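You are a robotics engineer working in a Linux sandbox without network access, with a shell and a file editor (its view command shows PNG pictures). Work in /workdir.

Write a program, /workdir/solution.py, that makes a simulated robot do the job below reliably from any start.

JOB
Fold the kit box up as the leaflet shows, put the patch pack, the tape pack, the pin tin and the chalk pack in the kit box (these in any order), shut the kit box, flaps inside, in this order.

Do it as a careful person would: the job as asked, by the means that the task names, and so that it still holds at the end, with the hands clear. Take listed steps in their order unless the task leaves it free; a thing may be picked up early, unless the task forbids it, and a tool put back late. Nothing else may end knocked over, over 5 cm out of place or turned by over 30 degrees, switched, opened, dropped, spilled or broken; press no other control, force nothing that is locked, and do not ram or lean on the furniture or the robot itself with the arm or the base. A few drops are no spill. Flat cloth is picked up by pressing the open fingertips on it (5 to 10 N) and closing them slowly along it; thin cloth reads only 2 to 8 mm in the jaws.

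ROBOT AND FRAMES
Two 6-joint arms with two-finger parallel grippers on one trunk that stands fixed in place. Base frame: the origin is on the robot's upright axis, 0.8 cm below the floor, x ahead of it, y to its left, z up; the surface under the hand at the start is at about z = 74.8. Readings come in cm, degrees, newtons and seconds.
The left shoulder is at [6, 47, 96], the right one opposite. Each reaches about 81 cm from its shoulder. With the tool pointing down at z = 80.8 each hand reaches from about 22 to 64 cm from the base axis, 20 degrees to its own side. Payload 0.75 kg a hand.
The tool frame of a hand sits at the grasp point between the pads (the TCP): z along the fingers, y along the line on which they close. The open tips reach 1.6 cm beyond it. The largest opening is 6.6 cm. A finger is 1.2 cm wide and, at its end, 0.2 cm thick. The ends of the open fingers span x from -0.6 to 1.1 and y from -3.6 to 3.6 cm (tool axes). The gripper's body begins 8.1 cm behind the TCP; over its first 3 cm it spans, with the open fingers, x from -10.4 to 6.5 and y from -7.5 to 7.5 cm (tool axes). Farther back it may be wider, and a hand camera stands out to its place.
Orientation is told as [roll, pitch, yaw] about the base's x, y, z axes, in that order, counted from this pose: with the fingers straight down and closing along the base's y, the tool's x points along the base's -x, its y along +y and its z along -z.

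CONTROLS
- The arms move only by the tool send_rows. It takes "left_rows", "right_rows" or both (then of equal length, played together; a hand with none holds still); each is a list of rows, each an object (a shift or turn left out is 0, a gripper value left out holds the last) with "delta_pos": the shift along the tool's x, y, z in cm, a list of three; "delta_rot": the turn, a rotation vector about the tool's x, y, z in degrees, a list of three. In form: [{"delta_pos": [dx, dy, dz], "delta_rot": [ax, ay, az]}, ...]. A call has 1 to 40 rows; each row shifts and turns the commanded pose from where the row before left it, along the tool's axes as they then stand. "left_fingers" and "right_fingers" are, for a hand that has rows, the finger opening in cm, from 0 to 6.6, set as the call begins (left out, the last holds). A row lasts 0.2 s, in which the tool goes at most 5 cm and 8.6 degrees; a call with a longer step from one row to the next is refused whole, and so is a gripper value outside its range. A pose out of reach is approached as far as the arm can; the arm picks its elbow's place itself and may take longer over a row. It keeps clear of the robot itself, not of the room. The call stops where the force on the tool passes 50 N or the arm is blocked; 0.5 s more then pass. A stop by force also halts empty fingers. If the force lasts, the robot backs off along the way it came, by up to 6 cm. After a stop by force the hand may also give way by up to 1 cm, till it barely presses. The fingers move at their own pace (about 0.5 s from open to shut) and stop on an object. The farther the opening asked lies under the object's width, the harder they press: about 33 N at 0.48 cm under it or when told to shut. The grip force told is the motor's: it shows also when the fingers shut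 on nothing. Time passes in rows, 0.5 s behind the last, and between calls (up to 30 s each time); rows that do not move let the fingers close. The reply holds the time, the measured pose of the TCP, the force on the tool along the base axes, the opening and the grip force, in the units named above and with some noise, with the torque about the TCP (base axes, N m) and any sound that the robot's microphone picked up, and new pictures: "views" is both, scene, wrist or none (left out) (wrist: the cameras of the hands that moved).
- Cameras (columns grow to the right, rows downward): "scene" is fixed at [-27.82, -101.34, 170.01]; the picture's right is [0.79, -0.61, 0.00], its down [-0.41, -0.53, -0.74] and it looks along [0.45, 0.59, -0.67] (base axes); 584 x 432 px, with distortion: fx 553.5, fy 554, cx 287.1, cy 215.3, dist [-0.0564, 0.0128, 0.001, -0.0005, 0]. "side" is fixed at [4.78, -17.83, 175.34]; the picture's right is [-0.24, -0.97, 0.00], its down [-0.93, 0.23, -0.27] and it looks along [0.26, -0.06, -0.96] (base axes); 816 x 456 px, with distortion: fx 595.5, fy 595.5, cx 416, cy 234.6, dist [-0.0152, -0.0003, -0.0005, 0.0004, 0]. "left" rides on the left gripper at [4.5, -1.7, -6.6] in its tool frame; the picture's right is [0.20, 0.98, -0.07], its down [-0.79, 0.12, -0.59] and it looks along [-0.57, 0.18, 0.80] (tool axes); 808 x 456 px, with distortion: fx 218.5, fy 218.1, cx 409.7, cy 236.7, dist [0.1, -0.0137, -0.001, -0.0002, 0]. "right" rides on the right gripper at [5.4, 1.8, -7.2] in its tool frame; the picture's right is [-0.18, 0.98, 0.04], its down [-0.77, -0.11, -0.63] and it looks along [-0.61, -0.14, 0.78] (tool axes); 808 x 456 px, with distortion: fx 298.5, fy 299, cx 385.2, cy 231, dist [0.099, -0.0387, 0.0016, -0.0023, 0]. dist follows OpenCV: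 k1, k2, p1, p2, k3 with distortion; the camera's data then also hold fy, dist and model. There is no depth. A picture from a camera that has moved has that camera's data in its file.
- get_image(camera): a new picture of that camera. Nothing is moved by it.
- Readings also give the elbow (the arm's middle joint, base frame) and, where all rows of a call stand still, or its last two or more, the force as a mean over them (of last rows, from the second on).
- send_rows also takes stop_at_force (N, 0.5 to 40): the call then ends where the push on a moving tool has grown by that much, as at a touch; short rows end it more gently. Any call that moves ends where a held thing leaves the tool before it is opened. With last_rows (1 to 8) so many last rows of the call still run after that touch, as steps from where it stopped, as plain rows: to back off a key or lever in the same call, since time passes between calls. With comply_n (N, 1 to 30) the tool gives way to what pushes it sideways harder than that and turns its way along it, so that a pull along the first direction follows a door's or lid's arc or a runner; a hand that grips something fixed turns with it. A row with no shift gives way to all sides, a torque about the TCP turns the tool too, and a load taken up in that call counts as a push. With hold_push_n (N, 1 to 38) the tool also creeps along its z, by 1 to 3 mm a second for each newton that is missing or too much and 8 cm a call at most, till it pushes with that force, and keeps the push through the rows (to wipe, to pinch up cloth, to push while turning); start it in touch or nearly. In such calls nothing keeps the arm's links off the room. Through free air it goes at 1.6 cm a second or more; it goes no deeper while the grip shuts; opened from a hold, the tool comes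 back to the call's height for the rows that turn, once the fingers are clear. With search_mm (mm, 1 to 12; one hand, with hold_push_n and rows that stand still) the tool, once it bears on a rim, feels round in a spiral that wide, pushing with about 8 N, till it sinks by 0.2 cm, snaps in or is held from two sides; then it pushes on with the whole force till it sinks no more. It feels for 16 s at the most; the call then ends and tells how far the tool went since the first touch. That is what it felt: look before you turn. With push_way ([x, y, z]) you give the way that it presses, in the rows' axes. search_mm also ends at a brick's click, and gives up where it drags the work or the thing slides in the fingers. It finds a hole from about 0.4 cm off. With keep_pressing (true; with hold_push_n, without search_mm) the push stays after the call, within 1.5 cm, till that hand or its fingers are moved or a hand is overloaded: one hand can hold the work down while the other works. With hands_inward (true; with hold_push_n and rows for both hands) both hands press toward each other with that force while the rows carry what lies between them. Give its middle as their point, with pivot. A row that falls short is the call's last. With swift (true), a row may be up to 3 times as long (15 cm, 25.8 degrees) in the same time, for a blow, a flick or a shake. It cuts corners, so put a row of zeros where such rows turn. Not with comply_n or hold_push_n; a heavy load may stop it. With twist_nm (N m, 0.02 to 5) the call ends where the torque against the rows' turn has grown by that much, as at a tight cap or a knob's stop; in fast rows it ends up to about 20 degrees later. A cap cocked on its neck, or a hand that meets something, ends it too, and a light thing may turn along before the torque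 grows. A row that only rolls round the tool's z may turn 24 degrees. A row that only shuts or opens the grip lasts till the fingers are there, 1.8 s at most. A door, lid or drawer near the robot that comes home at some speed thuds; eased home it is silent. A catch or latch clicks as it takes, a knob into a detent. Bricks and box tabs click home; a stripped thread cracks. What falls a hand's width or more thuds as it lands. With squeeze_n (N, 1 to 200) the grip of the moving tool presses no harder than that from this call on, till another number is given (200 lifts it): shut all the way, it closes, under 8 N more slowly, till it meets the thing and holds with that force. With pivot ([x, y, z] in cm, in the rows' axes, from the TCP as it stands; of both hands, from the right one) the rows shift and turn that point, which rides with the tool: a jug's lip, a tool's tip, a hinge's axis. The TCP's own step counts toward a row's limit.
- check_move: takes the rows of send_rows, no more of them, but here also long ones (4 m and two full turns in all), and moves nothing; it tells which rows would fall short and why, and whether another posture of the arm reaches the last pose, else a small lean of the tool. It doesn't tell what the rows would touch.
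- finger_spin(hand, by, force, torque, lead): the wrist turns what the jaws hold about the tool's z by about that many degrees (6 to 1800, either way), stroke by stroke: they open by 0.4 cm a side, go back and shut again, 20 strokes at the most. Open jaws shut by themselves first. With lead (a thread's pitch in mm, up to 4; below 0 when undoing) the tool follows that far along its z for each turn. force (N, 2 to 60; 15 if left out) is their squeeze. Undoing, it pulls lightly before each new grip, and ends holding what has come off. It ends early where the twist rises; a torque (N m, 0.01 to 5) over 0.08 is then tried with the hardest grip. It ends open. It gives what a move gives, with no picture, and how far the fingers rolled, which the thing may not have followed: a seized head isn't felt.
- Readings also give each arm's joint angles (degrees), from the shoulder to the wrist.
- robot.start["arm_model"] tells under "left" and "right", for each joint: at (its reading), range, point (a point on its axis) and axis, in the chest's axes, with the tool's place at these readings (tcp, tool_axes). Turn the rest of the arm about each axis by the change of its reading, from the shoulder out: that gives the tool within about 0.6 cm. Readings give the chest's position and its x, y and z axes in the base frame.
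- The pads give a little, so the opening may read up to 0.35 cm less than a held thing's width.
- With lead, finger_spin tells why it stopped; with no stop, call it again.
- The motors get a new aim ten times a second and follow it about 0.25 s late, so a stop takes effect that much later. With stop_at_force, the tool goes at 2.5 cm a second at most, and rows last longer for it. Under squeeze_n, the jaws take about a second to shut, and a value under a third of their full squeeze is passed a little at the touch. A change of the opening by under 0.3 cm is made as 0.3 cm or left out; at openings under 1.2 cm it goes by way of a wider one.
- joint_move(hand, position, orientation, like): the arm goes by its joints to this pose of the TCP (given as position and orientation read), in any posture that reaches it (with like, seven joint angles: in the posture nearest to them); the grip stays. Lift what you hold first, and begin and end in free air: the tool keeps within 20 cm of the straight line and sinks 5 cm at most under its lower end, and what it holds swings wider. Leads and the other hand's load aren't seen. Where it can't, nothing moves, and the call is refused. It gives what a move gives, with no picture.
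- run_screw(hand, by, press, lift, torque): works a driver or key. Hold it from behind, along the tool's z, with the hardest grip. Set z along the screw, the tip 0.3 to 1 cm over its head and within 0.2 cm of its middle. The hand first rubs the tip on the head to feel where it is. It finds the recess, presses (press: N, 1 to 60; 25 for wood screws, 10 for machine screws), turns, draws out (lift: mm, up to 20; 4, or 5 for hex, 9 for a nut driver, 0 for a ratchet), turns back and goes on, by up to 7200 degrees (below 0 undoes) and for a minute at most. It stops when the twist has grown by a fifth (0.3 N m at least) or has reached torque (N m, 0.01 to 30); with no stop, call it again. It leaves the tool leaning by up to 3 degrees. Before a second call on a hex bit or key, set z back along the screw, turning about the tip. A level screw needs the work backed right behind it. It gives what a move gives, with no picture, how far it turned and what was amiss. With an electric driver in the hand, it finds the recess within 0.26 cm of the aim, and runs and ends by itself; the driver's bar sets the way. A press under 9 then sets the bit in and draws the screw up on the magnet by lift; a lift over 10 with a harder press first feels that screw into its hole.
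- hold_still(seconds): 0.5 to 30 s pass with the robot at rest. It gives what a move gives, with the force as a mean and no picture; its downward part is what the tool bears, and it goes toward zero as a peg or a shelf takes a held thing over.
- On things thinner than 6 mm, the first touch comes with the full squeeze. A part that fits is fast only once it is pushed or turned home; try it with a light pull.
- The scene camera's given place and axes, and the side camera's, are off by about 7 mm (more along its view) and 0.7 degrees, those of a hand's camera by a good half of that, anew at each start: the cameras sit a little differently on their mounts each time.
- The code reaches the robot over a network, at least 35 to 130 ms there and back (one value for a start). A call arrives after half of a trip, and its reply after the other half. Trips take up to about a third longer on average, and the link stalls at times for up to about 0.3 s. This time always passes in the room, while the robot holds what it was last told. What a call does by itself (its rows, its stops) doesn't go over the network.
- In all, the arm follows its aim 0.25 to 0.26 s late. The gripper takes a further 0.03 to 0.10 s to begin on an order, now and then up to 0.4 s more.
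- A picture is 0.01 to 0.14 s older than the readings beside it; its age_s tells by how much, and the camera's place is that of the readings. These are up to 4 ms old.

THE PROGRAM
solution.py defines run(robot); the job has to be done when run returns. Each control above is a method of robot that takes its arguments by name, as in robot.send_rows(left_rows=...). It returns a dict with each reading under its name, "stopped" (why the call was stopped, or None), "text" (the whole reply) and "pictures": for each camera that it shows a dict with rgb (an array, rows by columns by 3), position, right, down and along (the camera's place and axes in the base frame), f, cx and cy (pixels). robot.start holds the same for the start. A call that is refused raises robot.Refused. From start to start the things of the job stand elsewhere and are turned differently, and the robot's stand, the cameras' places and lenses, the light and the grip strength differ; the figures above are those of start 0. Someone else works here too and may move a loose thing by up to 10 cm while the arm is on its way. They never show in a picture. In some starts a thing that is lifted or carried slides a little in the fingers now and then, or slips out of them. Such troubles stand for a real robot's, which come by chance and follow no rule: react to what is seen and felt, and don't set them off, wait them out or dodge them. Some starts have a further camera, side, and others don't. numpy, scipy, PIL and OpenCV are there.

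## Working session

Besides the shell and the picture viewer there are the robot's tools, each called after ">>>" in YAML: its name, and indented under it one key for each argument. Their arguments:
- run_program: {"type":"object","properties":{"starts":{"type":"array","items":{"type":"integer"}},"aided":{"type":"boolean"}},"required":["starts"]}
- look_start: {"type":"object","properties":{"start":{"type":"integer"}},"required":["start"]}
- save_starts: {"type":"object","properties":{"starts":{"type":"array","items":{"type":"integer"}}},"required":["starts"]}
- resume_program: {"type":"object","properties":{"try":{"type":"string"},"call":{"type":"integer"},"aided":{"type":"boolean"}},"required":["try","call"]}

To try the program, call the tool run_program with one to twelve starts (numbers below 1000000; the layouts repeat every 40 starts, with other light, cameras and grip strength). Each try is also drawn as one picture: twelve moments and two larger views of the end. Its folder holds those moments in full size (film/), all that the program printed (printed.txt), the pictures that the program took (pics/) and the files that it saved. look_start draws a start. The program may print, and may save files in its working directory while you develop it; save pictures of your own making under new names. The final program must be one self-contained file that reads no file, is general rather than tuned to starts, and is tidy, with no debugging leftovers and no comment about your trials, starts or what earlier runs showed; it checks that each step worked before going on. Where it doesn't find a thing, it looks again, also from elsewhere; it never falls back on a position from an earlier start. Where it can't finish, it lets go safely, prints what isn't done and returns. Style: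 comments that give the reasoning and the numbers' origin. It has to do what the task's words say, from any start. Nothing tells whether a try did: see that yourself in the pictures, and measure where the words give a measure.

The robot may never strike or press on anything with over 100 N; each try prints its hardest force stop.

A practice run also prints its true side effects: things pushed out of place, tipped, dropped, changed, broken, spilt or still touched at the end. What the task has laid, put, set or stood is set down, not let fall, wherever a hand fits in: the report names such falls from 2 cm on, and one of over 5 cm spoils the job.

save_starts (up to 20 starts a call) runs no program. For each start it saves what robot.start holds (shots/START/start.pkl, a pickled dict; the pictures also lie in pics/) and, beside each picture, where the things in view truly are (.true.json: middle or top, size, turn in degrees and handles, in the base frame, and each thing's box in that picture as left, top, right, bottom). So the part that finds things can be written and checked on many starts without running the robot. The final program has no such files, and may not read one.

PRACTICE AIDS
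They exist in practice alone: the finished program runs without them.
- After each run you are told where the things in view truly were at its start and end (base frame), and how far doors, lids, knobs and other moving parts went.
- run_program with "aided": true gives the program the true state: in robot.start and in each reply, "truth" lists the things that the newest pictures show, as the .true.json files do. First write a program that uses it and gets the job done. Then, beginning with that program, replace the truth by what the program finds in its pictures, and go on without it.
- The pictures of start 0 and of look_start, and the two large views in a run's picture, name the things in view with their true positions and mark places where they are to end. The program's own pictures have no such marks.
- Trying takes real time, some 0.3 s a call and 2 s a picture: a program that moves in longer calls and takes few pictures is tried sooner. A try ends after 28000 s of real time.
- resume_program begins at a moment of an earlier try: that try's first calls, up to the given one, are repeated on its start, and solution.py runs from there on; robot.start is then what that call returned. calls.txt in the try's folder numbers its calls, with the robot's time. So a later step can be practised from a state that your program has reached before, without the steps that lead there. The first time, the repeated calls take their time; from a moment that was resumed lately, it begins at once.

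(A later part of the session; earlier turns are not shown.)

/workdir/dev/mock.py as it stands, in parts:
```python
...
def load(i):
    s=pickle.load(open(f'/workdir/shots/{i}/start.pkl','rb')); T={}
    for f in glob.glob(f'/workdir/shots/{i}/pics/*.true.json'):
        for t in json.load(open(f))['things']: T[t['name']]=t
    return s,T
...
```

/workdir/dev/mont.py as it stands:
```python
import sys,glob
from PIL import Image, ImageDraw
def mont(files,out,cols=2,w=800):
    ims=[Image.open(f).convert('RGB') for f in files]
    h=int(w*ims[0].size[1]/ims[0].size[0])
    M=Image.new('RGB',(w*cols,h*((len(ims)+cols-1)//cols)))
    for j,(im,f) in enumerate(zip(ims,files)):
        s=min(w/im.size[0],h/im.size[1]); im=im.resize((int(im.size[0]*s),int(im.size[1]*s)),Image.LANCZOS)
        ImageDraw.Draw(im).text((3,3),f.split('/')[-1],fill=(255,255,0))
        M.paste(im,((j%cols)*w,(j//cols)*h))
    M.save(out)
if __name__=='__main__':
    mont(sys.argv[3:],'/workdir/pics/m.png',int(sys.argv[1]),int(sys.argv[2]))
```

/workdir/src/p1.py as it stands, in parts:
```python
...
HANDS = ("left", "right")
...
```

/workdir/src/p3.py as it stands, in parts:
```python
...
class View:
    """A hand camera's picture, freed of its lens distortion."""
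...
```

>>> run_program:
  starts: [40,53,75,44,66,74,51]
  aided: true

```text
start 40: the program ran to its end; ended at 197 s after 93 calls; force stops 0; side effects: none; picture: runs/044_start40/film.png
truly, at the start (base frame, cm): kit box middle [36.8, -32.0, 74.9], turned 157.0 degrees; patch pack middle [53.9, -11.6, 75.8], turned 46.0 degrees; kit box inside top [36.7, -32.1, 75.1], turned 157.0 degrees; tape pack middle [49.6, -1.1, 75.7], turned 91.0 degrees; pin tin middle [35.9, 6.1, 75.8], turned -159.0 degrees; chalk pack middle [33.0, -5.8, 75.7], turned -147.0 degrees; leaflet middle [62.1, -38.5, 88.1], turned -100.0 degrees; kit box left side middle [47.2, -36.3, 74.9], turned to -0.0 degrees (shut 90.0, open 0.0); kit box left back ear middle [43.0, -46.2, 74.9], turned to 0.0 degrees (shut 90.0, open 0.0); kit box back wall middle [32.6, -41.9, 74.9], turned to -0.0 degrees (shut 90.0, open 0.0); kit box left front ear middle [51.3, -26.4, 74.9], turned to -0.0 degrees (shut 90.0, open 0.0); kit box front wall middle [41.0, -22.0, 74.9], turned to -0.0 degrees (shut 90.0, open 0.0); kit box right side middle [26.3, -27.6, 74.9], turned to -0.0 degrees (shut 90.0, open 0.0); kit box wall top middle [42.1, -19.2, 74.9], turned to -0.0 degrees (shut 90.0, open 0.0); kit box right back ear middle [22.2, -37.5, 74.9], turned to 0.0 degrees (shut 90.0, open 0.0); kit box lid middle [28.6, -51.4, 74.9], turned to 0.0 degrees (shut 90.0, open 0.0)
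truly, at the end (base frame, cm): kit box middle [36.8, -32.0, 74.9], turned 157.0 degrees; patch pack middle [53.9, -11.6, 75.8], turned 46.0 degrees; kit box inside top [36.7, -32.1, 75.1], turned 157.0 degrees; tape pack middle [49.6, -1.1, 75.7], turned 91.0 degrees; pin tin middle [35.9, 6.1, 75.8], turned -159.0 degrees; chalk pack middle [33.0, -5.8, 75.7], turned -147.0 degrees; kit box back wall middle [32.6, -41.9, 74.9], turned to -0.0 degrees (shut 90.0, open 0.0); kit box right back ear middle [22.2, -37.5, 74.9], turned to 0.0 degrees (shut 90.0, open 0.0); kit box lid middle [28.6, -51.4, 74.9], turned to 0.0 degrees (shut 90.0, open 0.0); kit box right lid wing middle [19.0, -47.8, 74.9], turned to 0.0 degrees (shut 90.0, open 0.0); rod collar middle [40.2, 41.7, 75.3], turned 114.0 degrees; kit box right side middle [26.3, -27.6, 74.9], turned to -0.0 degrees (shut 90.0, open 0.0); kit box left back ear middle [43.0, -46.2, 74.9], turned to 0.0 degrees (shut 90.0, open 0.0); reel rod middle [50.4, 30.8, 81.7], turned 99.0 degrees; kit box left lid wing middle [37.9, -55.7, 74.9], turned to 0.0 degrees (shut 90.0, open 0.0); rod collar middle [40.8, 26.0, 75.3], turned 130.0 degrees
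truly, parts that move: kit box left side turns from 90 (shut) to 0 (open) degrees: -0 at the start, -0 to -0 on the way, -0 at the end; kit box left back ear turns from 90 (shut) to 0 (open) degrees: 0 at the start, 0 to 0 on the way, 0 at the end; kit box back wall turns from 90 (shut) to 0 (open) degrees: -0 at the start, -0 to -0 on the way, -0 at the end; kit box left front ear turns from 90 (shut) to 0 (open) degrees: -0 at the start, -0 to -0 on the way, -0 at the end; kit box front wall turns from 90 (shut) to 0 (open) degrees: -0 at the start, -0 to -0 on the way, -0 at the end; kit box right side turns from 90 (shut) to 0 (open) degrees: -0 at the start, -0 to -0 on the way, -0 at the end; kit box wall top turns from 90 (shut) to 0 (open) degrees: -0 at the start, -0 to -0 on the way, -0 at the end; kit box right back ear turns from 90 (shut) to 0 (open) degrees: 0 at the start, 0 to 0 on the way, 0 at the end
left 16
right 202
right 246
196.9 113.52050280570984

start 53: the program ran to its end; ended at 197 s after 89 calls; force stops 0; side effects: none; picture: runs/044_start53/film.png
truly, at the start (base frame, cm): kit box middle [40.2, -2.6, 73.6], turned -156.0 degrees; patch pack middle [23.8, 29.4, 74.4], turned -35.0 degrees; kit box inside top [40.3, -2.8, 73.8], turned -156.0 degrees; tape pack middle [42.2, 33.9, 74.3], turned 158.0 degrees; pin tin middle [23.2, 18.1, 74.5], turned -176.0 degrees; chalk pack middle [29.3, 39.1, 74.3], turned -115.0 degrees; kit box lid flap middle [52.8, -30.9, 73.6], turned to 0.0 degrees (shut 90.0, open 0.0); kit box right lid wing middle [39.6, -26.4, 73.6], turned to 0.0 degrees (shut 90.0, open 0.0); kit box lid middle [48.8, -21.9, 73.6], turned to 0.0 degrees (shut 90.0, open 0.0); side wall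 middle [25.2, 48.7, 73.9], turned 107.0 degrees; side wall middle [20.8, 50.7, 75.7], turned 111.0 degrees; kit box left lid wing middle [58.3, -18.0, 73.6], turned to 0.0 degrees (shut 90.0, open 0.0); kit box right back ear middle [34.3, -17.0, 73.6], turned to 0.0 degrees (shut 90.0, open 0.0); slotted block middle [19.3, 58.4, 74.6], turned -69.0 degrees; kit box back wall middle [44.6, -12.5, 73.6], turned to -0.0 degrees (shut 90.0, open 0.0); kit box inner wall middle [33.4, 12.7, 73.6], turned to -0.0 degrees (shut 90.0, open 0.0)
truly, at the end (base frame, cm): kit box middle [40.2, -2.6, 73.6], turned -156.0 degrees; patch pack middle [23.8, 29.4, 74.4], turned -35.0 degrees; kit box inside top [40.3, -2.8, 73.8], turned -156.0 degrees; tape pack middle [42.2, 33.9, 74.3], turned 158.0 degrees; pin tin middle [23.2, 18.1, 74.5], turned -176.0 degrees; chalk pack middle [29.3, 39.1, 74.3], turned -115.0 degrees; side wall middle [20.8, 50.7, 75.7], turned 111.0 degrees; side wall middle [25.2, 48.7, 73.9], turned 107.0 degrees; slotted block middle [19.3, 58.4, 74.6], turned -69.0 degrees; kit box right lid wing middle [39.6, -26.4, 73.6], turned to 0.0 degrees (shut 90.0, open 0.0); reel rod middle [14.5, 65.8, 80.3], turned 117.0 degrees; reel rod middle [6.7, 61.8, 80.3], turned 122.0 degrees; kit box inner wall middle [33.4, 12.7, 73.6], turned to -0.0 degrees (shut 90.0, open 0.0); kit box right back ear middle [34.3, -17.0, 73.6], turned to 0.0 degrees (shut 90.0, open 0.0); kit box lid flap middle [52.8, -30.9, 73.6], turned to 0.0 degrees (shut 90.0, open 0.0); rod block middle [10.6, 63.8, 74.8], turned -62.0 degrees
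truly, parts that move: kit box lid flap turns from 90 (shut) to 0 (open) degrees: 0 at the start, 0 to 0 on the way, 0 at the end; kit box right lid wing turns from 90 (shut) to 0 (open) degrees: 0 at the start, 0 to 0 on the way, 0 at the end; kit box lid turns from 90 (shut) to 0 (open) degrees: 0 at the start, 0 to 0 on the way, 0 at the end; kit box left lid wing turns from 90 (shut) to 0 (open) degrees: 0 at the start, 0 to 0 on the way, 0 at the end; kit box right back ear turns from 90 (shut) to 0 (open) degrees: 0 at the start, 0 to 0 on the way, 0 at the end; kit box back wall turns from 90 (shut) to 0 (open) degrees: -0 at the start, -0 to -0 on the way, -0 at the end; kit box inner wall turns from 90 (shut) to 0 (open) degrees: -0 at the start, -0 to -0 on the way, -0 at the end; kit box right front ear turns from 90 (shut) to 0 (open) degrees: -0 at the start, -0 to -0 on the way, -0 at the end
left 235
right 264
right 235
197.2 116.61398887634277

start 75: the program crashed; ended at 5 s after 2 calls; force stops 0; side effects: none; picture: runs/044_start75/film.png
truly, at the start (base frame, cm): kit box middle [40.1, -10.4, 73.2], turned 156.0 degrees; patch pack middle [41.3, 19.3, 74.1], turned 140.0 degrees; kit box inside top [40.0, -10.6, 73.4], turned 156.0 degrees; tape pack middle [52.4, 31.6, 74.0], turned 14.0 degrees; pin tin middle [35.0, 16.0, 74.1], turned 93.0 degrees; chalk pack middle [48.7, 13.9, 74.1], turned 13.0 degrees; side wall middle [50.4, 43.0, 79.0], turned -41.0 degrees; kit box right side middle [29.7, -5.9, 73.2], turned to -0.0 degrees (shut 90.0, open 0.0); side wall middle [46.0, 46.9, 79.0], turned -41.0 degrees; kit box right front ear middle [34.1, 4.0, 73.2], turned to -0.0 degrees (shut 90.0, open 0.0);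 kit box right back ear middle [25.4, -15.7, 73.2], turned to 0.0 degrees (shut 90.0, open 0.0); slotted block middle [48.2, 44.9, 74.2], turned -41.0 degrees; kit box inner wall middle [46.9, 4.9, 73.2], turned to -0.0 degrees (shut 90.0, open 0.0); kit box wall top middle [45.7, 2.2, 73.2], turned to -0.0 degrees (shut 90.0, open 0.0); kit box front wall middle [44.5, -0.5, 73.2], turned to -0.0 degrees (shut 90.0, open 0.0); kit box back wall middle [35.7, -20.4, 73.2], turned to -0.0 degrees (shut 90.0, open 0.0)
truly, at the end (base frame, cm): kit box middle [40.1, -10.4, 73.2], turned 156.0 degrees; patch pack middle [41.3, 19.3, 74.1], turned 140.0 degrees; kit box inside top [40.0, -10.6, 73.4], turned 156.0 degrees; tape pack middle [52.4, 31.6, 74.0], turned 14.0 degrees; pin tin middle [35.0, 16.0, 74.1], turned 93.0 degrees; chalk pack middle [48.7, 13.9, 74.1], turned 13.0 degrees; kit box right side middle [29.7, -5.9, 73.2], turned to -0.0 degrees (shut 90.0, open 0.0); kit box right front ear middle [34.1, 4.0, 73.2], turned to -0.0 degrees (shut 90.0, open 0.0); kit box right back ear middle [25.4, -15.7, 73.2], turned to 0.0 degrees (shut 90.0, open 0.0); kit box front wall middle [44.5, -0.5, 73.2], turned to -0.0 degrees (shut 90.0, open 0.0); kit box back wall middle [35.7, -20.4, 73.2], turned to -0.0 degrees (shut 90.0, open 0.0); kit box wall top middle [45.7, 2.2, 73.2], turned to -0.0 degrees (shut 90.0, open 0.0); kit box inner wall middle [46.9, 4.9, 73.2], turned to -0.0 degrees (shut 90.0, open 0.0); kit box right lid wing middle [22.1, -26.0, 73.2], turned to 0.0 degrees (shut 90.0, open 0.0); kit box left side middle [50.5, -15.0, 73.2], turned to -0.0 degrees (shut 90.0, open 0.0); kit box lid middle [31.6, -29.8, 73.2], turned to -0.0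 degrees (shut 90.0, open 0.0)
truly, parts that move: kit box right side turns from 90 (shut) to 0 (open) degrees: -0 at the start, -0 to -0 on the way, -0 at the end; kit box right front ear turns from 90 (shut) to 0 (open) degrees: -0 at the start, -0 to -0 on the way, -0 at the end; kit box right back ear turns from 90 (shut) to 0 (open) degrees: 0 at the start, 0 to 0 on the way, 0 at the end; kit box inner wall turns from 90 (shut) to 0 (open) degrees: -0 at the start, -0 to -0 on the way, -0 at the end; kit box wall top turns from 90 (shut) to 0 (open) degrees: -0 at the start, -0 to -0 on the way, -0 at the end; kit box front wall turns from 90 (shut) to 0 (open) degrees: -0 at the start, -0 to -0 on the way, -0 at the end; kit box back wall turns from 90 (shut) to 0 (open) degrees: -0 at the start, -0 to -0 on the way, -0 at the end; kit box right lid wing turns from 90 (shut) to 0 (open) degrees: 0 at the start, 0 to 0 on the way, 0 at the end
Traceback (most recent call last):
  File "solution.py", line 679, in run
    for x,y,t,h in L: V.append(P.view_from(hand,(np.array([x,y,110.]),leaning(h,t,h))))
                               ~~~~~~~~~~~^^^^^^^^^^^^^^^^^^^^^^^^^^^^^^^^^^^^^^^^^^^^
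  File "solution.py", line 646, in view_from
    self.drive.resend(hand)
    ~~~~~~~~~~~~~~~~~^^^^^^
  File "solution.py", line 368, in resend
    raise Setback(f"the {hand} hand did not get where it was sent")
<run_path>.Setback: the left hand did not get where it was sent

start 44: the program ran to its end; ended at 215 s after 91 calls; force stops 0; side effects: none; picture: runs/044_start44/film.png
truly, at the start (base frame, cm): kit box middle [40.8, -18.9, 74.5], turned 170.0 degrees; patch pack middle [35.4, 16.0, 75.4], turned -98.0 degrees; kit box inside top [40.8, -19.1, 74.6], turned 170.0 degrees; tape pack middle [35.5, 5.6, 75.2], turned -8.0 degrees; pin tin middle [52.3, 8.3, 75.3], turned 110.0 degrees; chalk pack middle [54.8, 22.4, 75.3], turned -14.0 degrees; kit box right side middle [29.7, -16.9, 74.5], turned to -0.0 degrees (shut 90.0, open 0.0); yellow ribbon reel middle [35.8, 75.4, 75.4], turned 47.0 degrees; kit box right front ear middle [31.6, -6.3, 74.5], turned to -0.0 degrees (shut 90.0, open 0.0); kit box right back ear middle [27.8, -27.5, 74.5], turned to 0.0 degrees (shut 90.0, open 0.0); kit box front wall middle [42.7, -8.3, 74.5], turned to -0.0 degrees (shut 90.0, open 0.0); kit box back wall middle [38.9, -29.6, 74.5], turned to -0.0 degrees (shut 90.0, open 0.0); kit box wall top middle [43.3, -5.3, 74.5], turned to -0.0 degrees (shut 90.0, open 0.0); kit box inner wall middle [43.8, -2.4, 74.5], turned to -0.0 degrees (shut 90.0, open 0.0); purple ribbon reel middle [50.1, 78.0, 75.4], turned 99.0 degrees; kit box left side middle [52.0, -20.9, 74.5], turned to -0.0 degrees (shut 90.0, open 0.0)
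truly, at the end (base frame, cm): kit box middle [40.8, -18.9, 74.5], turned 170.0 degrees; patch pack middle [35.4, 16.0, 75.4], turned -98.0 degrees; kit box inside top [40.8, -19.1, 74.6], turned 170.0 degrees; tape pack middle [35.5, 5.6, 75.2], turned -8.0 degrees; pin tin middle [52.3, 8.3, 75.3], turned 110.0 degrees; chalk pack middle [54.8, 22.4, 75.3], turned -14.0 degrees; kit box right lid wing middle [27.0, -38.2, 74.5], turned to 0.0 degrees (shut 90.0, open 0.0); kit box lid middle [37.1, -39.7, 74.5], turned to 0.0 degrees (shut 90.0, open 0.0); rod collar middle [37.4, 40.6, 74.8], turned 117.0 degrees; kit box lid flap middle [35.4, -49.4, 74.5], turned to 0.0 degrees (shut 90.0, open 0.0); side wall middle [46.6, 37.0, 80.1], turned -58.0 degrees; kit box right back ear middle [27.8, -27.5, 74.5], turned to 0.0 degrees (shut 90.0, open 0.0); rod collar middle [34.4, 51.6, 74.8], turned 140.0 degrees; reel rod middle [49.1, 47.8, 81.1], turned 91.0 degrees; side wall middle [49.5, 32.2, 80.1], turned -58.0 degrees; kit box back wall middle [38.9, -29.6, 74.5], turned to -0.0 degrees (shut 90.0, open 0.0)
truly, parts that move: kit box right side turns from 90 (shut) to 0 (open) degrees: -0 at the start, -0 to -0 on the way, -0 at the end; kit box right front ear turns from 90 (shut) to 0 (open) degrees: -0 at the start, -0 to -0 on the way, -0 at the end; kit box right back ear turns from 90 (shut) to 0 (open) degrees: 0 at the start, 0 to 0 on the way, 0 at the end; kit box front wall turns from 90 (shut) to 0 (open) degrees: -0 at the start, -0 to -0 on the way, -0 at the end; kit box back wall turns from 90 (shut) to 0 (open) degrees: -0 at the start, -0 to -0 on the way, -0 at the end; kit box wall top turns from 90 (shut) to 0 (open) degrees: -0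 at the start, -0 to -0 on the way, -0 at the end; kit box inner wall turns from 90 (shut) to 0 (open) degrees: -0 at the start, -0 to -0 on the way, -0 at the end; kit box left side turns from 90 (shut) to 0 (open) degrees: -0 at the start, -0 to -0 on the way, -0 at the end
left 69
right 249
right 253
214.0 121.61927771568298

start 66: the program ran to its end; ended at 199 s after 90 calls; force stops 0; side effects: none; picture: runs/044_start66/film.png
truly, at the start (base frame, cm): kit box middle [33.9, -17.6, 73.6], turned 172.0 degrees; patch pack middle [40.0, 12.6, 74.5], turned 152.0 degrees; kit box inside top [33.9, -17.8, 73.8], turned 172.0 degrees; tape pack middle [51.7, 8.0, 74.3], turned -179.0 degrees; pin tin middle [49.6, 22.1, 74.5], turned 49.0 degrees; chalk pack middle [40.2, 23.6, 74.4], turned -37.0 degrees; kit box front wall middle [35.5, -6.9, 73.6], turned to -0.0 degrees (shut 90.0, open 0.0); kit box wall top middle [35.9, -3.9, 73.6], turned to -0.0 degrees (shut 90.0, open 0.0); kit box right side middle [22.7, -16.0, 73.6], turned to -0.0 degrees (shut 90.0, open 0.0); kit box right front ear middle [24.3, -5.3, 73.6], turned to -0.0 degrees (shut 90.0, open 0.0); kit box inner wall middle [36.3, -1.0, 73.6], turned to -0.0 degrees (shut 90.0, open 0.0); kit box left side middle [45.1, -19.2, 73.6], turned to -0.0 degrees (shut 90.0, open 0.0); kit box left front ear middle [46.7, -8.6, 73.6], turned to -0.0 degrees (shut 90.0, open 0.0); kit box back wall middle [32.4, -28.3, 73.6], turned to -0.0 degrees (shut 90.0, open 0.0); kit box right back ear middle [21.2, -26.6, 73.6], turned to 0.0 degrees (shut 90.0, open 0.0); kit box left back ear middle [43.6, -29.9, 73.6], turned to 0.0 degrees (shut 90.0, open 0.0)
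truly, at the end (base frame, cm): kit box middle [33.9, -17.6, 73.6], turned 172.0 degrees; patch pack middle [40.0, 12.6, 74.5], turned 152.0 degrees; kit box inside top [33.9, -17.8, 73.8], turned 172.0 degrees; tape pack middle [51.7, 8.0, 74.3], turned -179.0 degrees; pin tin middle [49.6, 22.1, 74.5], turned 49.0 degrees; chalk pack middle [40.2, 23.6, 74.4], turned -37.0 degrees; kit box lid middle [30.9, -38.5, 73.6], turned to -0.0 degrees (shut 90.0, open 0.0); kit box lid flap middle [29.5, -48.2, 73.6], turned to 0.0 degrees (shut 90.0, open 0.0); kit box right lid wing middle [20.7, -37.4, 73.6], turned to 0.0 degrees (shut 90.0, open 0.0); kit box left lid wing middle [41.0, -40.3, 73.6], turned to 0.0 degrees (shut 90.0, open 0.0); kit box back wall middle [32.4, -28.3, 73.6], turned to -0.0 degrees (shut 90.0, open 0.0); rod collar middle [38.8, 46.0, 74.0], turned 62.0 degrees; reel rod middle [47.3, 49.0, 80.4], turned 81.0 degrees; kit box right back ear middle [21.2, -26.6, 73.6], turned to 0.0 degrees (shut 90.0, open 0.0); side wall middle [49.7, 30.9, 79.1], turned -99.0 degrees; side wall middle [50.6, 36.4, 79.1], turned -99.0 degrees
truly, parts that move: kit box front wall turns from 90 (shut) to 0 (open) degrees: -0 at the start, -0 to -0 on the way, -0 at the end; kit box wall top turns from 90 (shut) to 0 (open) degrees: -0 at the start, -0 to -0 on the way, -0 at the end; kit box right side turns from 90 (shut) to 0 (open) degrees: -0 at the start, -0 to -0 on the way, -0 at the end; kit box right front ear turns from 90 (shut) to 0 (open) degrees: -0 at the start, -0 to -0 on the way, -0 at the end; kit box inner wall turns from 90 (shut) to 0 (open) degrees: -0 at the start, -0 to -0 on the way, -0 at the end; kit box left side turns from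 90 (shut) to 0 (open) degrees: -0 at the start, -0 to -0 on the way, -0 at the end; kit box left front ear turns from 90 (shut) to 0 (open) degrees: -0 at the start, -0 to -0 on the way, -0 at the end; kit box back wall turns from 90 (shut) to 0 (open) degrees: -0 at the start, -0 to -0 on the way, -0 at the end
left 160
right 211
right 230
198.5 111.70866799354553

start 74: the program ran to its end; ended at 200 s after 91 calls; force stops 0; side effects: none; picture: runs/044_start74/film.png
truly, at the start (base frame, cm): kit box middle [29.0, -16.9, 74.4], turned 177.0 degrees; patch pack middle [52.6, 1.5, 75.2], turned -119.0 degrees; kit box inside top [29.0, -17.1, 74.6], turned 177.0 degrees; tape pack middle [31.3, 9.8, 75.1], turned 49.0 degrees; pin tin middle [63.3, 11.3, 75.2], turned -40.0 degrees; chalk pack middle [35.3, 20.3, 75.2], turned 145.0 degrees; kit box front wall middle [29.6, -6.1, 74.4], turned to -0.0 degrees (shut 90.0, open 0.0); kit box left side middle [40.4, -17.4, 74.4], turned to -0.0 degrees (shut 90.0, open 0.0); kit box wall top middle [29.7, -3.1, 74.4], turned to -0.0 degrees (shut 90.0, open 0.0); kit box left front ear middle [40.9, -6.7, 74.4], turned to -0.0 degrees (shut 90.0, open 0.0); kit box back wall middle [28.5, -27.7, 74.4], turned to -0.0 degrees (shut 90.0, open 0.0); kit box inner wall middle [29.9, -0.2, 74.4], turned to -0.0 degrees (shut 90.0, open 0.0); kit box right side middle [17.7, -16.4, 74.4], turned to 0.0 degrees (shut 90.0, open 0.0); kit box left back ear middle [39.8, -28.2, 74.4], turned to 0.0 degrees (shut 90.0, open 0.0); kit box right front ear middle [18.3, -5.6, 74.4], turned to -0.0 degrees (shut 90.0, open 0.0); side wall middle [47.0, 28.7, 80.2], turned -142.0 degrees
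truly, at the end (base frame, cm): kit box middle [29.0, -16.9, 74.4], turned 177.0 degrees; patch pack middle [52.6, 1.5, 75.2], turned -119.0 degrees; kit box inside top [29.0, -17.1, 74.6], turned 177.0 degrees; tape pack middle [31.3, 9.8, 75.1], turned 49.0 degrees; pin tin middle [63.3, 11.3, 75.2], turned -40.0 degrees; chalk pack middle [35.3, 20.3, 75.2], turned 145.0 degrees; kit box lid middle [28.0, -38.0, 74.4], turned to 0.0 degrees (shut 90.0, open 0.0); kit box lid flap middle [27.6, -47.8, 74.4], turned to 0.0 degrees (shut 90.0, open 0.0); rod collar middle [34.1, 44.5, 74.7], turned 53.0 degrees; kit box right lid wing middle [17.8, -37.8, 74.4], turned to 0.0 degrees (shut 90.0, open 0.0); kit box left lid wing middle [38.3, -38.8, 74.4], turned to 0.0 degrees (shut 90.0, open 0.0); kit box back wall middle [28.5, -27.7, 74.4], turned to -0.0 degrees (shut 90.0, open 0.0); side wall middle [47.0, 28.7, 80.2], turned -142.0 degrees; rod collar middle [41.5, 46.3, 74.7], turned 27.0 degrees; kit box left back ear middle [39.8, -28.2, 74.4], turned to 0.0 degrees (shut 90.0, open 0.0); side wall middle [51.6, 32.3, 80.2], turned -142.0 degrees
truly, parts that move: kit box front wall turns from 90 (shut) to 0 (open) degrees: -0 at the start, -0 to -0 on the way, -0 at the end; kit box left side turns from 90 (shut) to 0 (open) degrees: -0 at the start, -0 to -0 on the way, -0 at the end; kit box wall top turns from 90 (shut) to 0 (open) degrees: -0 at the start, -0 to -0 on the way, -0 at the end; kit box left front ear turns from 90 (shut) to 0 (open) degrees: -0 at the start, -0 to -0 on the way, -0 at the end; kit box back wall turns from 90 (shut) to 0 (open) degrees: -0 at the start, -0 to -0 on the way, -0 at the end; kit box inner wall turns from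 90 (shut) to 0 (open) degrees: -0 at the start, -0 to -0 on the way, -0 at the end; kit box right side turns from 90 (shut) to 0 (open) degrees: 0 at the start, 0 to 0 on the way, 0 at the end; kit box left back ear turns from 90 (shut) to 0 (open) degrees: 0 at the start, 0 to 0 on the way, 0 at the end
left 185
right 184
right 215
199.8 117.99025464057922

start 51: the program ran to its end; ended at 198 s after 91 calls; force stops 0; side effects: none; picture: runs/044_start51/film.png
truly, at the start (base frame, cm): kit box middle [38.6, -27.0, 73.2], turned -171.0 degrees; patch pack middle [41.4, 3.2, 74.0], turned 110.0 degrees; kit box inside top [38.6, -27.2, 73.3], turned -171.0 degrees; tape pack middle [56.9, 1.1, 73.9], turned -42.0 degrees; pin tin middle [33.9, 17.5, 74.1], turned -14.0 degrees; chalk pack middle [31.4, -0.7, 73.9], turned -146.0 degrees; kit box left side middle [49.8, -25.3, 73.2], turned to -0.0 degrees (shut 90.0, open 0.0); kit box back wall middle [40.2, -37.7, 73.2], turned to -0.0 degrees (shut 90.0, open 0.0); kit box left back ear middle [51.3, -35.9, 73.2], turned to 0.0 degrees (shut 90.0, open 0.0); leaflet middle [67.7, -29.5, 86.3], turned -98.0 degrees; kit box front wall middle [37.0, -16.3, 73.2], turned to -0.0 degrees (shut 90.0, open 0.0); kit box left front ear middle [48.1, -14.7, 73.2], turned to -0.0 degrees (shut 90.0, open 0.0); kit box inner wall middle [36.1, -10.4, 73.2], turned to -0.0 degrees (shut 90.0, open 0.0); kit box right side middle [27.4, -28.7, 73.2], turned to -0.0 degrees (shut 90.0, open 0.0); kit box wall top middle [36.5, -13.3, 73.2], turned to -0.0 degrees (shut 90.0, open 0.0); side wall middle [50.5, 21.9, 78.7], turned -123.0 degrees
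truly, at the end (base frame, cm): kit box middle [38.6, -27.0, 73.2], turned -171.0 degrees; patch pack middle [41.4, 3.2, 74.0], turned 110.0 degrees; kit box inside top [38.6, -27.2, 73.3], turned -171.0 degrees; tape pack middle [56.9, 1.1, 73.9], turned -42.0 degrees; pin tin middle [33.9, 17.5, 74.1], turned -14.0 degrees; chalk pack middle [31.4, -0.7, 73.9], turned -146.0 degrees; kit box right back ear middle [29.0, -39.3, 73.2], turned to 0.0 degrees (shut 90.0, open 0.0); rod collar middle [35.6, 39.5, 73.5], turned 122.0 degrees; kit box right lid wing middle [31.6, -49.7, 73.2], turned to 0.0 degrees (shut 90.0, open 0.0); reel rod middle [50.3, 41.4, 80.3], turned 102.0 degrees; kit box right side middle [27.4, -28.7, 73.2], turned to -0.0 degrees (shut 90.0, open 0.0); kit box back wall middle [40.2, -37.7, 73.2], turned to -0.0 degrees (shut 90.0, open 0.0); rod collar middle [37.4, 51.5, 73.5], turned 127.0 degrees; kit box lid middle [41.7, -47.9, 73.2], turned to 0.0 degrees (shut 90.0, open 0.0); kit box lid flap middle [43.2, -57.6, 73.2], turned to 0.0 degrees (shut 90.0, open 0.0); side wall middle [50.5, 21.9, 78.7], turned -123.0 degrees
truly, parts that move: kit box left side turns from 90 (shut) to 0 (open) degrees: -0 at the start, -0 to -0 on the way, -0 at the end; kit box back wall turns from 90 (shut) to 0 (open) degrees: -0 at the start, -0 to -0 on the way, -0 at the end; kit box left back ear turns from 90 (shut) to 0 (open) degrees: 0 at the start, 0 to 0 on the way, 0 at the end; kit box front wall turns from 90 (shut) to 0 (open) degrees: -0 at the start, -0 to -0 on the way, -0 at the end; kit box left front ear turns from 90 (shut) to 0 (open) degrees: -0 at the start, -0 to -0 on the way, -0 at the end; kit box inner wall turns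 from 90 (shut) to 0 (open) degrees: -0 at the start, -0 to -0 on the way, -0 at the end; kit box right side turns from 90 (shut) to 0 (open) degrees: -0 at the start, -0 to -0 on the way, -0 at the end; kit box wall top turns from 90 (shut) to 0 (open) degrees: -0 at the start, -0 to -0 on the way, -0 at the end
left 33
right 257
right 245
198.2 112.58723735809326
```

```bash
cd /workdir; cut -c1-700 runs/044_start75/calls.txt; cat runs/044_start75/pics/000_left.json | head -c 600; python3 - <<'E'
import pickle
S=pickle.load(open('/workdir/shots/35/start.pkl','rb')); print(S['text'][:900])
E
```

```text
1 5.0 s send_rows
{"position": [32.47, 24.67, 106.69], "right": [-0.2043, 0.9788, 0.0127], "down": [0.7935, 0.158, 0.5877], "along": [0.5733, 0.1301, -0.809], "f": 264.5, "cx": 406.3, "cy": 231.8, "fy": 264.5, "dist": [0.0519, -0.0046, 0.0006, -0.0014, 0], "model": "radial", "age_s": 0.12}t: 0.0
left_position: [36.56, 20.04, 101.06]
left_orientation: [0.6, 0.8, -0.2]
left_wrist_force: [-0.7, 0.2, -0.6]
left_moment: [0.01, -0.05, -0.04]
left_opening: 6.6
left_gripper_force: 0.0
left_joint angles: [41.4, 10.5, 0.0, 86.0, 0.1, 84.6, 41.2]
left_elbow: [14.5, 39.5, 124.4]
right_position: [28.06, -6.31, 93.49]
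right_orientation: [-0.9, 0.5, 0.3]
right_wrist_force: [-0.3, 0.1, -0.7]
right_moment: [-0.02, 0.0, -0.01]
right_opening: 6.6
right_gripper_force: 0.1
right_joint angles: [61.5, 23.9, 0.0, 80.7, 0.1, 76.4, 61.2]
right_elbow: [14.4, -31.5, 121.0]
chest position: [-0.0, 0.01, 96.0]
chest axes: [[1.0, 0.0, 0.0], [0.0, 1.0, 0.0], [0.0, 0.0, 1.0]]
```

```bash
cd /workdir; ls runs/044_start75/film; python3 dev/mont.py 3 500 $(ls runs/044_start75/film/* | sed -n '1p;6p;12p')
```

```text
00_0s.png
01_0s.png
02_0s.png
03_5s.png
04_5s.png
05_5s.png
06_5s.png
07_5s.png
08_5s.png
09_5s.png
10_5s.png
11_5s.png
```

View /workdir/pics/m.png

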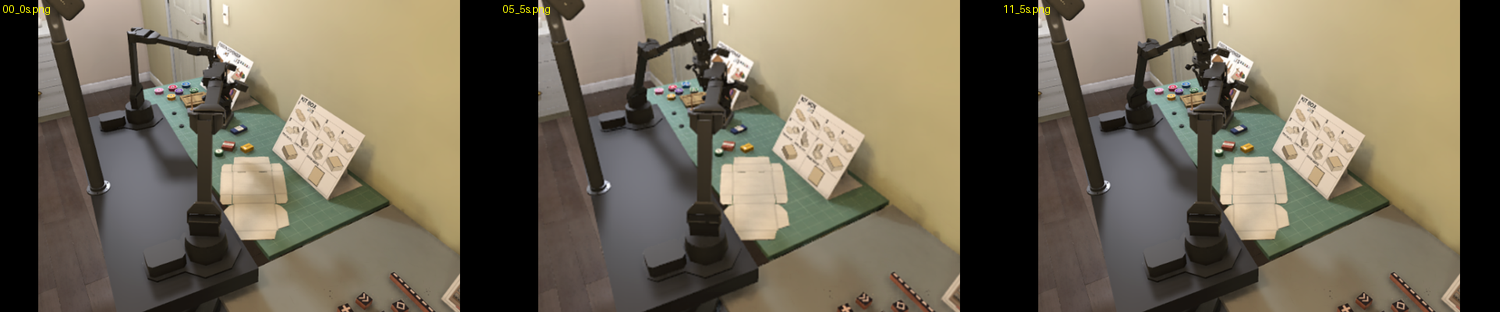

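```bash
cd /workdir; cat > dev/off.py <<'E'
# offline helpers: load src + pickled views
import pickle,types,sys,glob,time,os
for p in '1234':
    if os.path.exists(f'/workdir/src/p{p}.py'): exec(compile(open(f'/workdir/src/p{p}.py').read(),f'/workdir/src/p{p}.py','exec'))
np.set_printoptions(precision=2,suppress=True,linewidth=170)
def mkviews(D,arms):
    V=[]
    for d in D:
        v=View.__new__(View); v.__dict__.update(d); v.arm=arms[d['arm']]
        if v.rgb.ndim<3: v.rgb=cv2.imdecode(v.rgb,1); v.clear=cv2.imdecode(v.clear,0)
        if hasattr(v,'classify'): v.classify()
        V.append(v)
    return V
def survey(st):
    D,M,T=pickle.load(open(f'/workdir/runs/044_start{st}/views.pkl','rb'))
    arms={h:types.SimpleNamespace(hand=h,offset=np.zeros(6),mount=M[h]) for h in HANDS}
    return mkviews(D,arms),arms,T
def tile(ims,cols,name='m'):
    ims=list(ims); ims+=[ims[0]*0]*(-len(ims)%cols)
    cv2.imwrite(f'/workdir/pics/{name}.png',np.vstack([np.hstack(ims[k:k+cols]) for k in range(0,len(ims),cols)])[...,::-1])
ST=(40,53,44,66,74,51)
E
cat > /tmp/c6.py <<'E'
exec(open('/workdir/dev/off.py').read())
ims=[]
for st in ST:
    V,arms,T=survey(st)
    ims+=[cv2.resize(V[k].rgb,(380,214)) for k in (1,7,10,19,23)]
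tile(ims,5)
E
python3 /tmp/c6.py
```

```text
(no output)
```

View /workdir/pics/m.png

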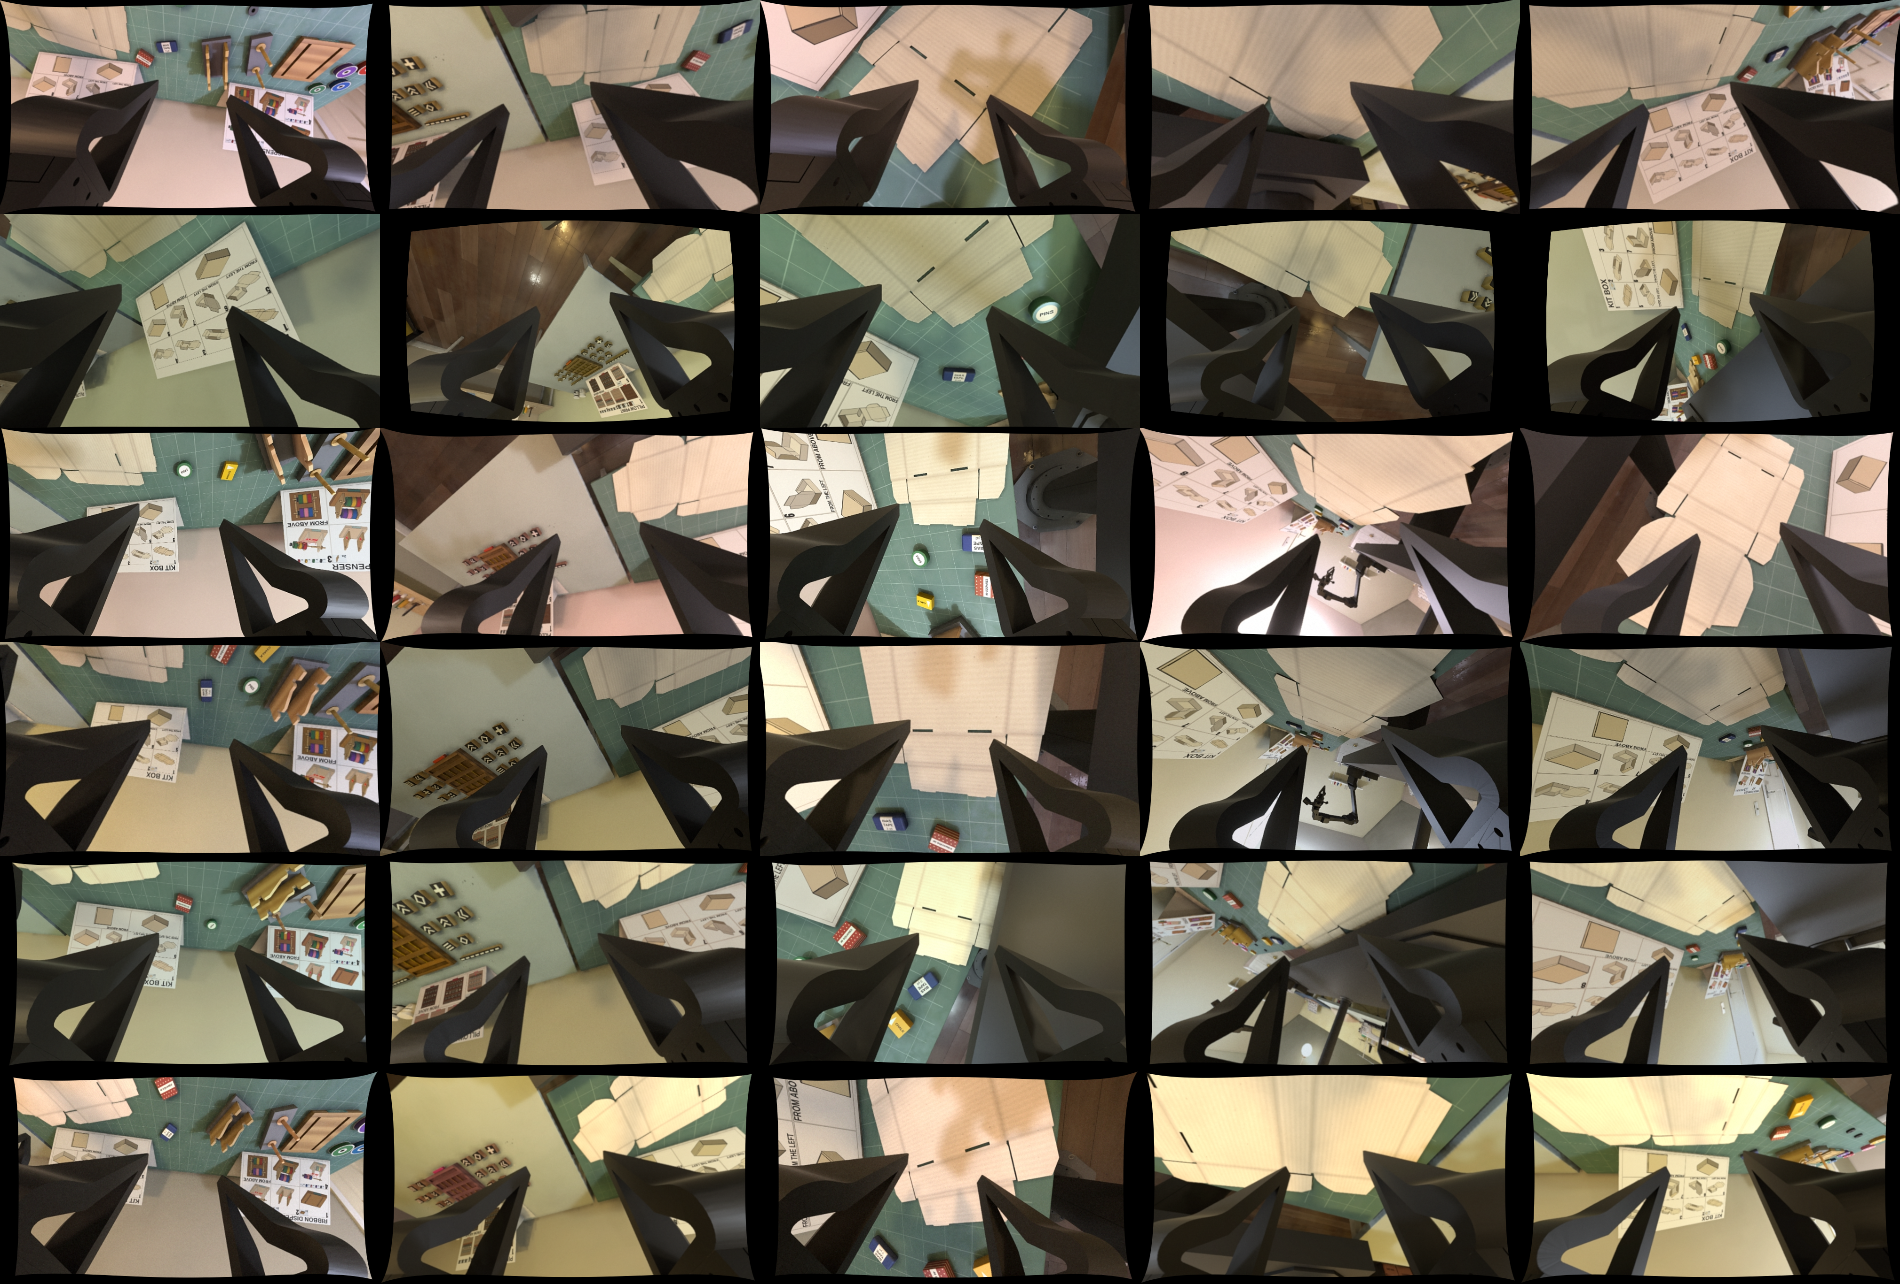

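```bash
cd /workdir; cat > /tmp/c7.py <<'E'
exec(open('/workdir/dev/off.py').read())
ims=[]
for st in ST:
    V,arms,T=survey(st)
    for k in (1,7,10,19,23):
        f=cv2.GaussianBlur(V[k].rgb.astype(np.float32),(0,0),1.5)+10; r=np.log(f[...,0]/f[...,1])
        im=cv2.applyColorMap(np.clip(128+r*255,0,255).astype(np.uint8),cv2.COLORMAP_JET)[...,::-1]*V[k].clear[...,None]
        ims.append(cv2.resize(im,(380,214)))
tile(ims,5)
E
python3 /tmp/c7.py
```

```text
(no output)
```

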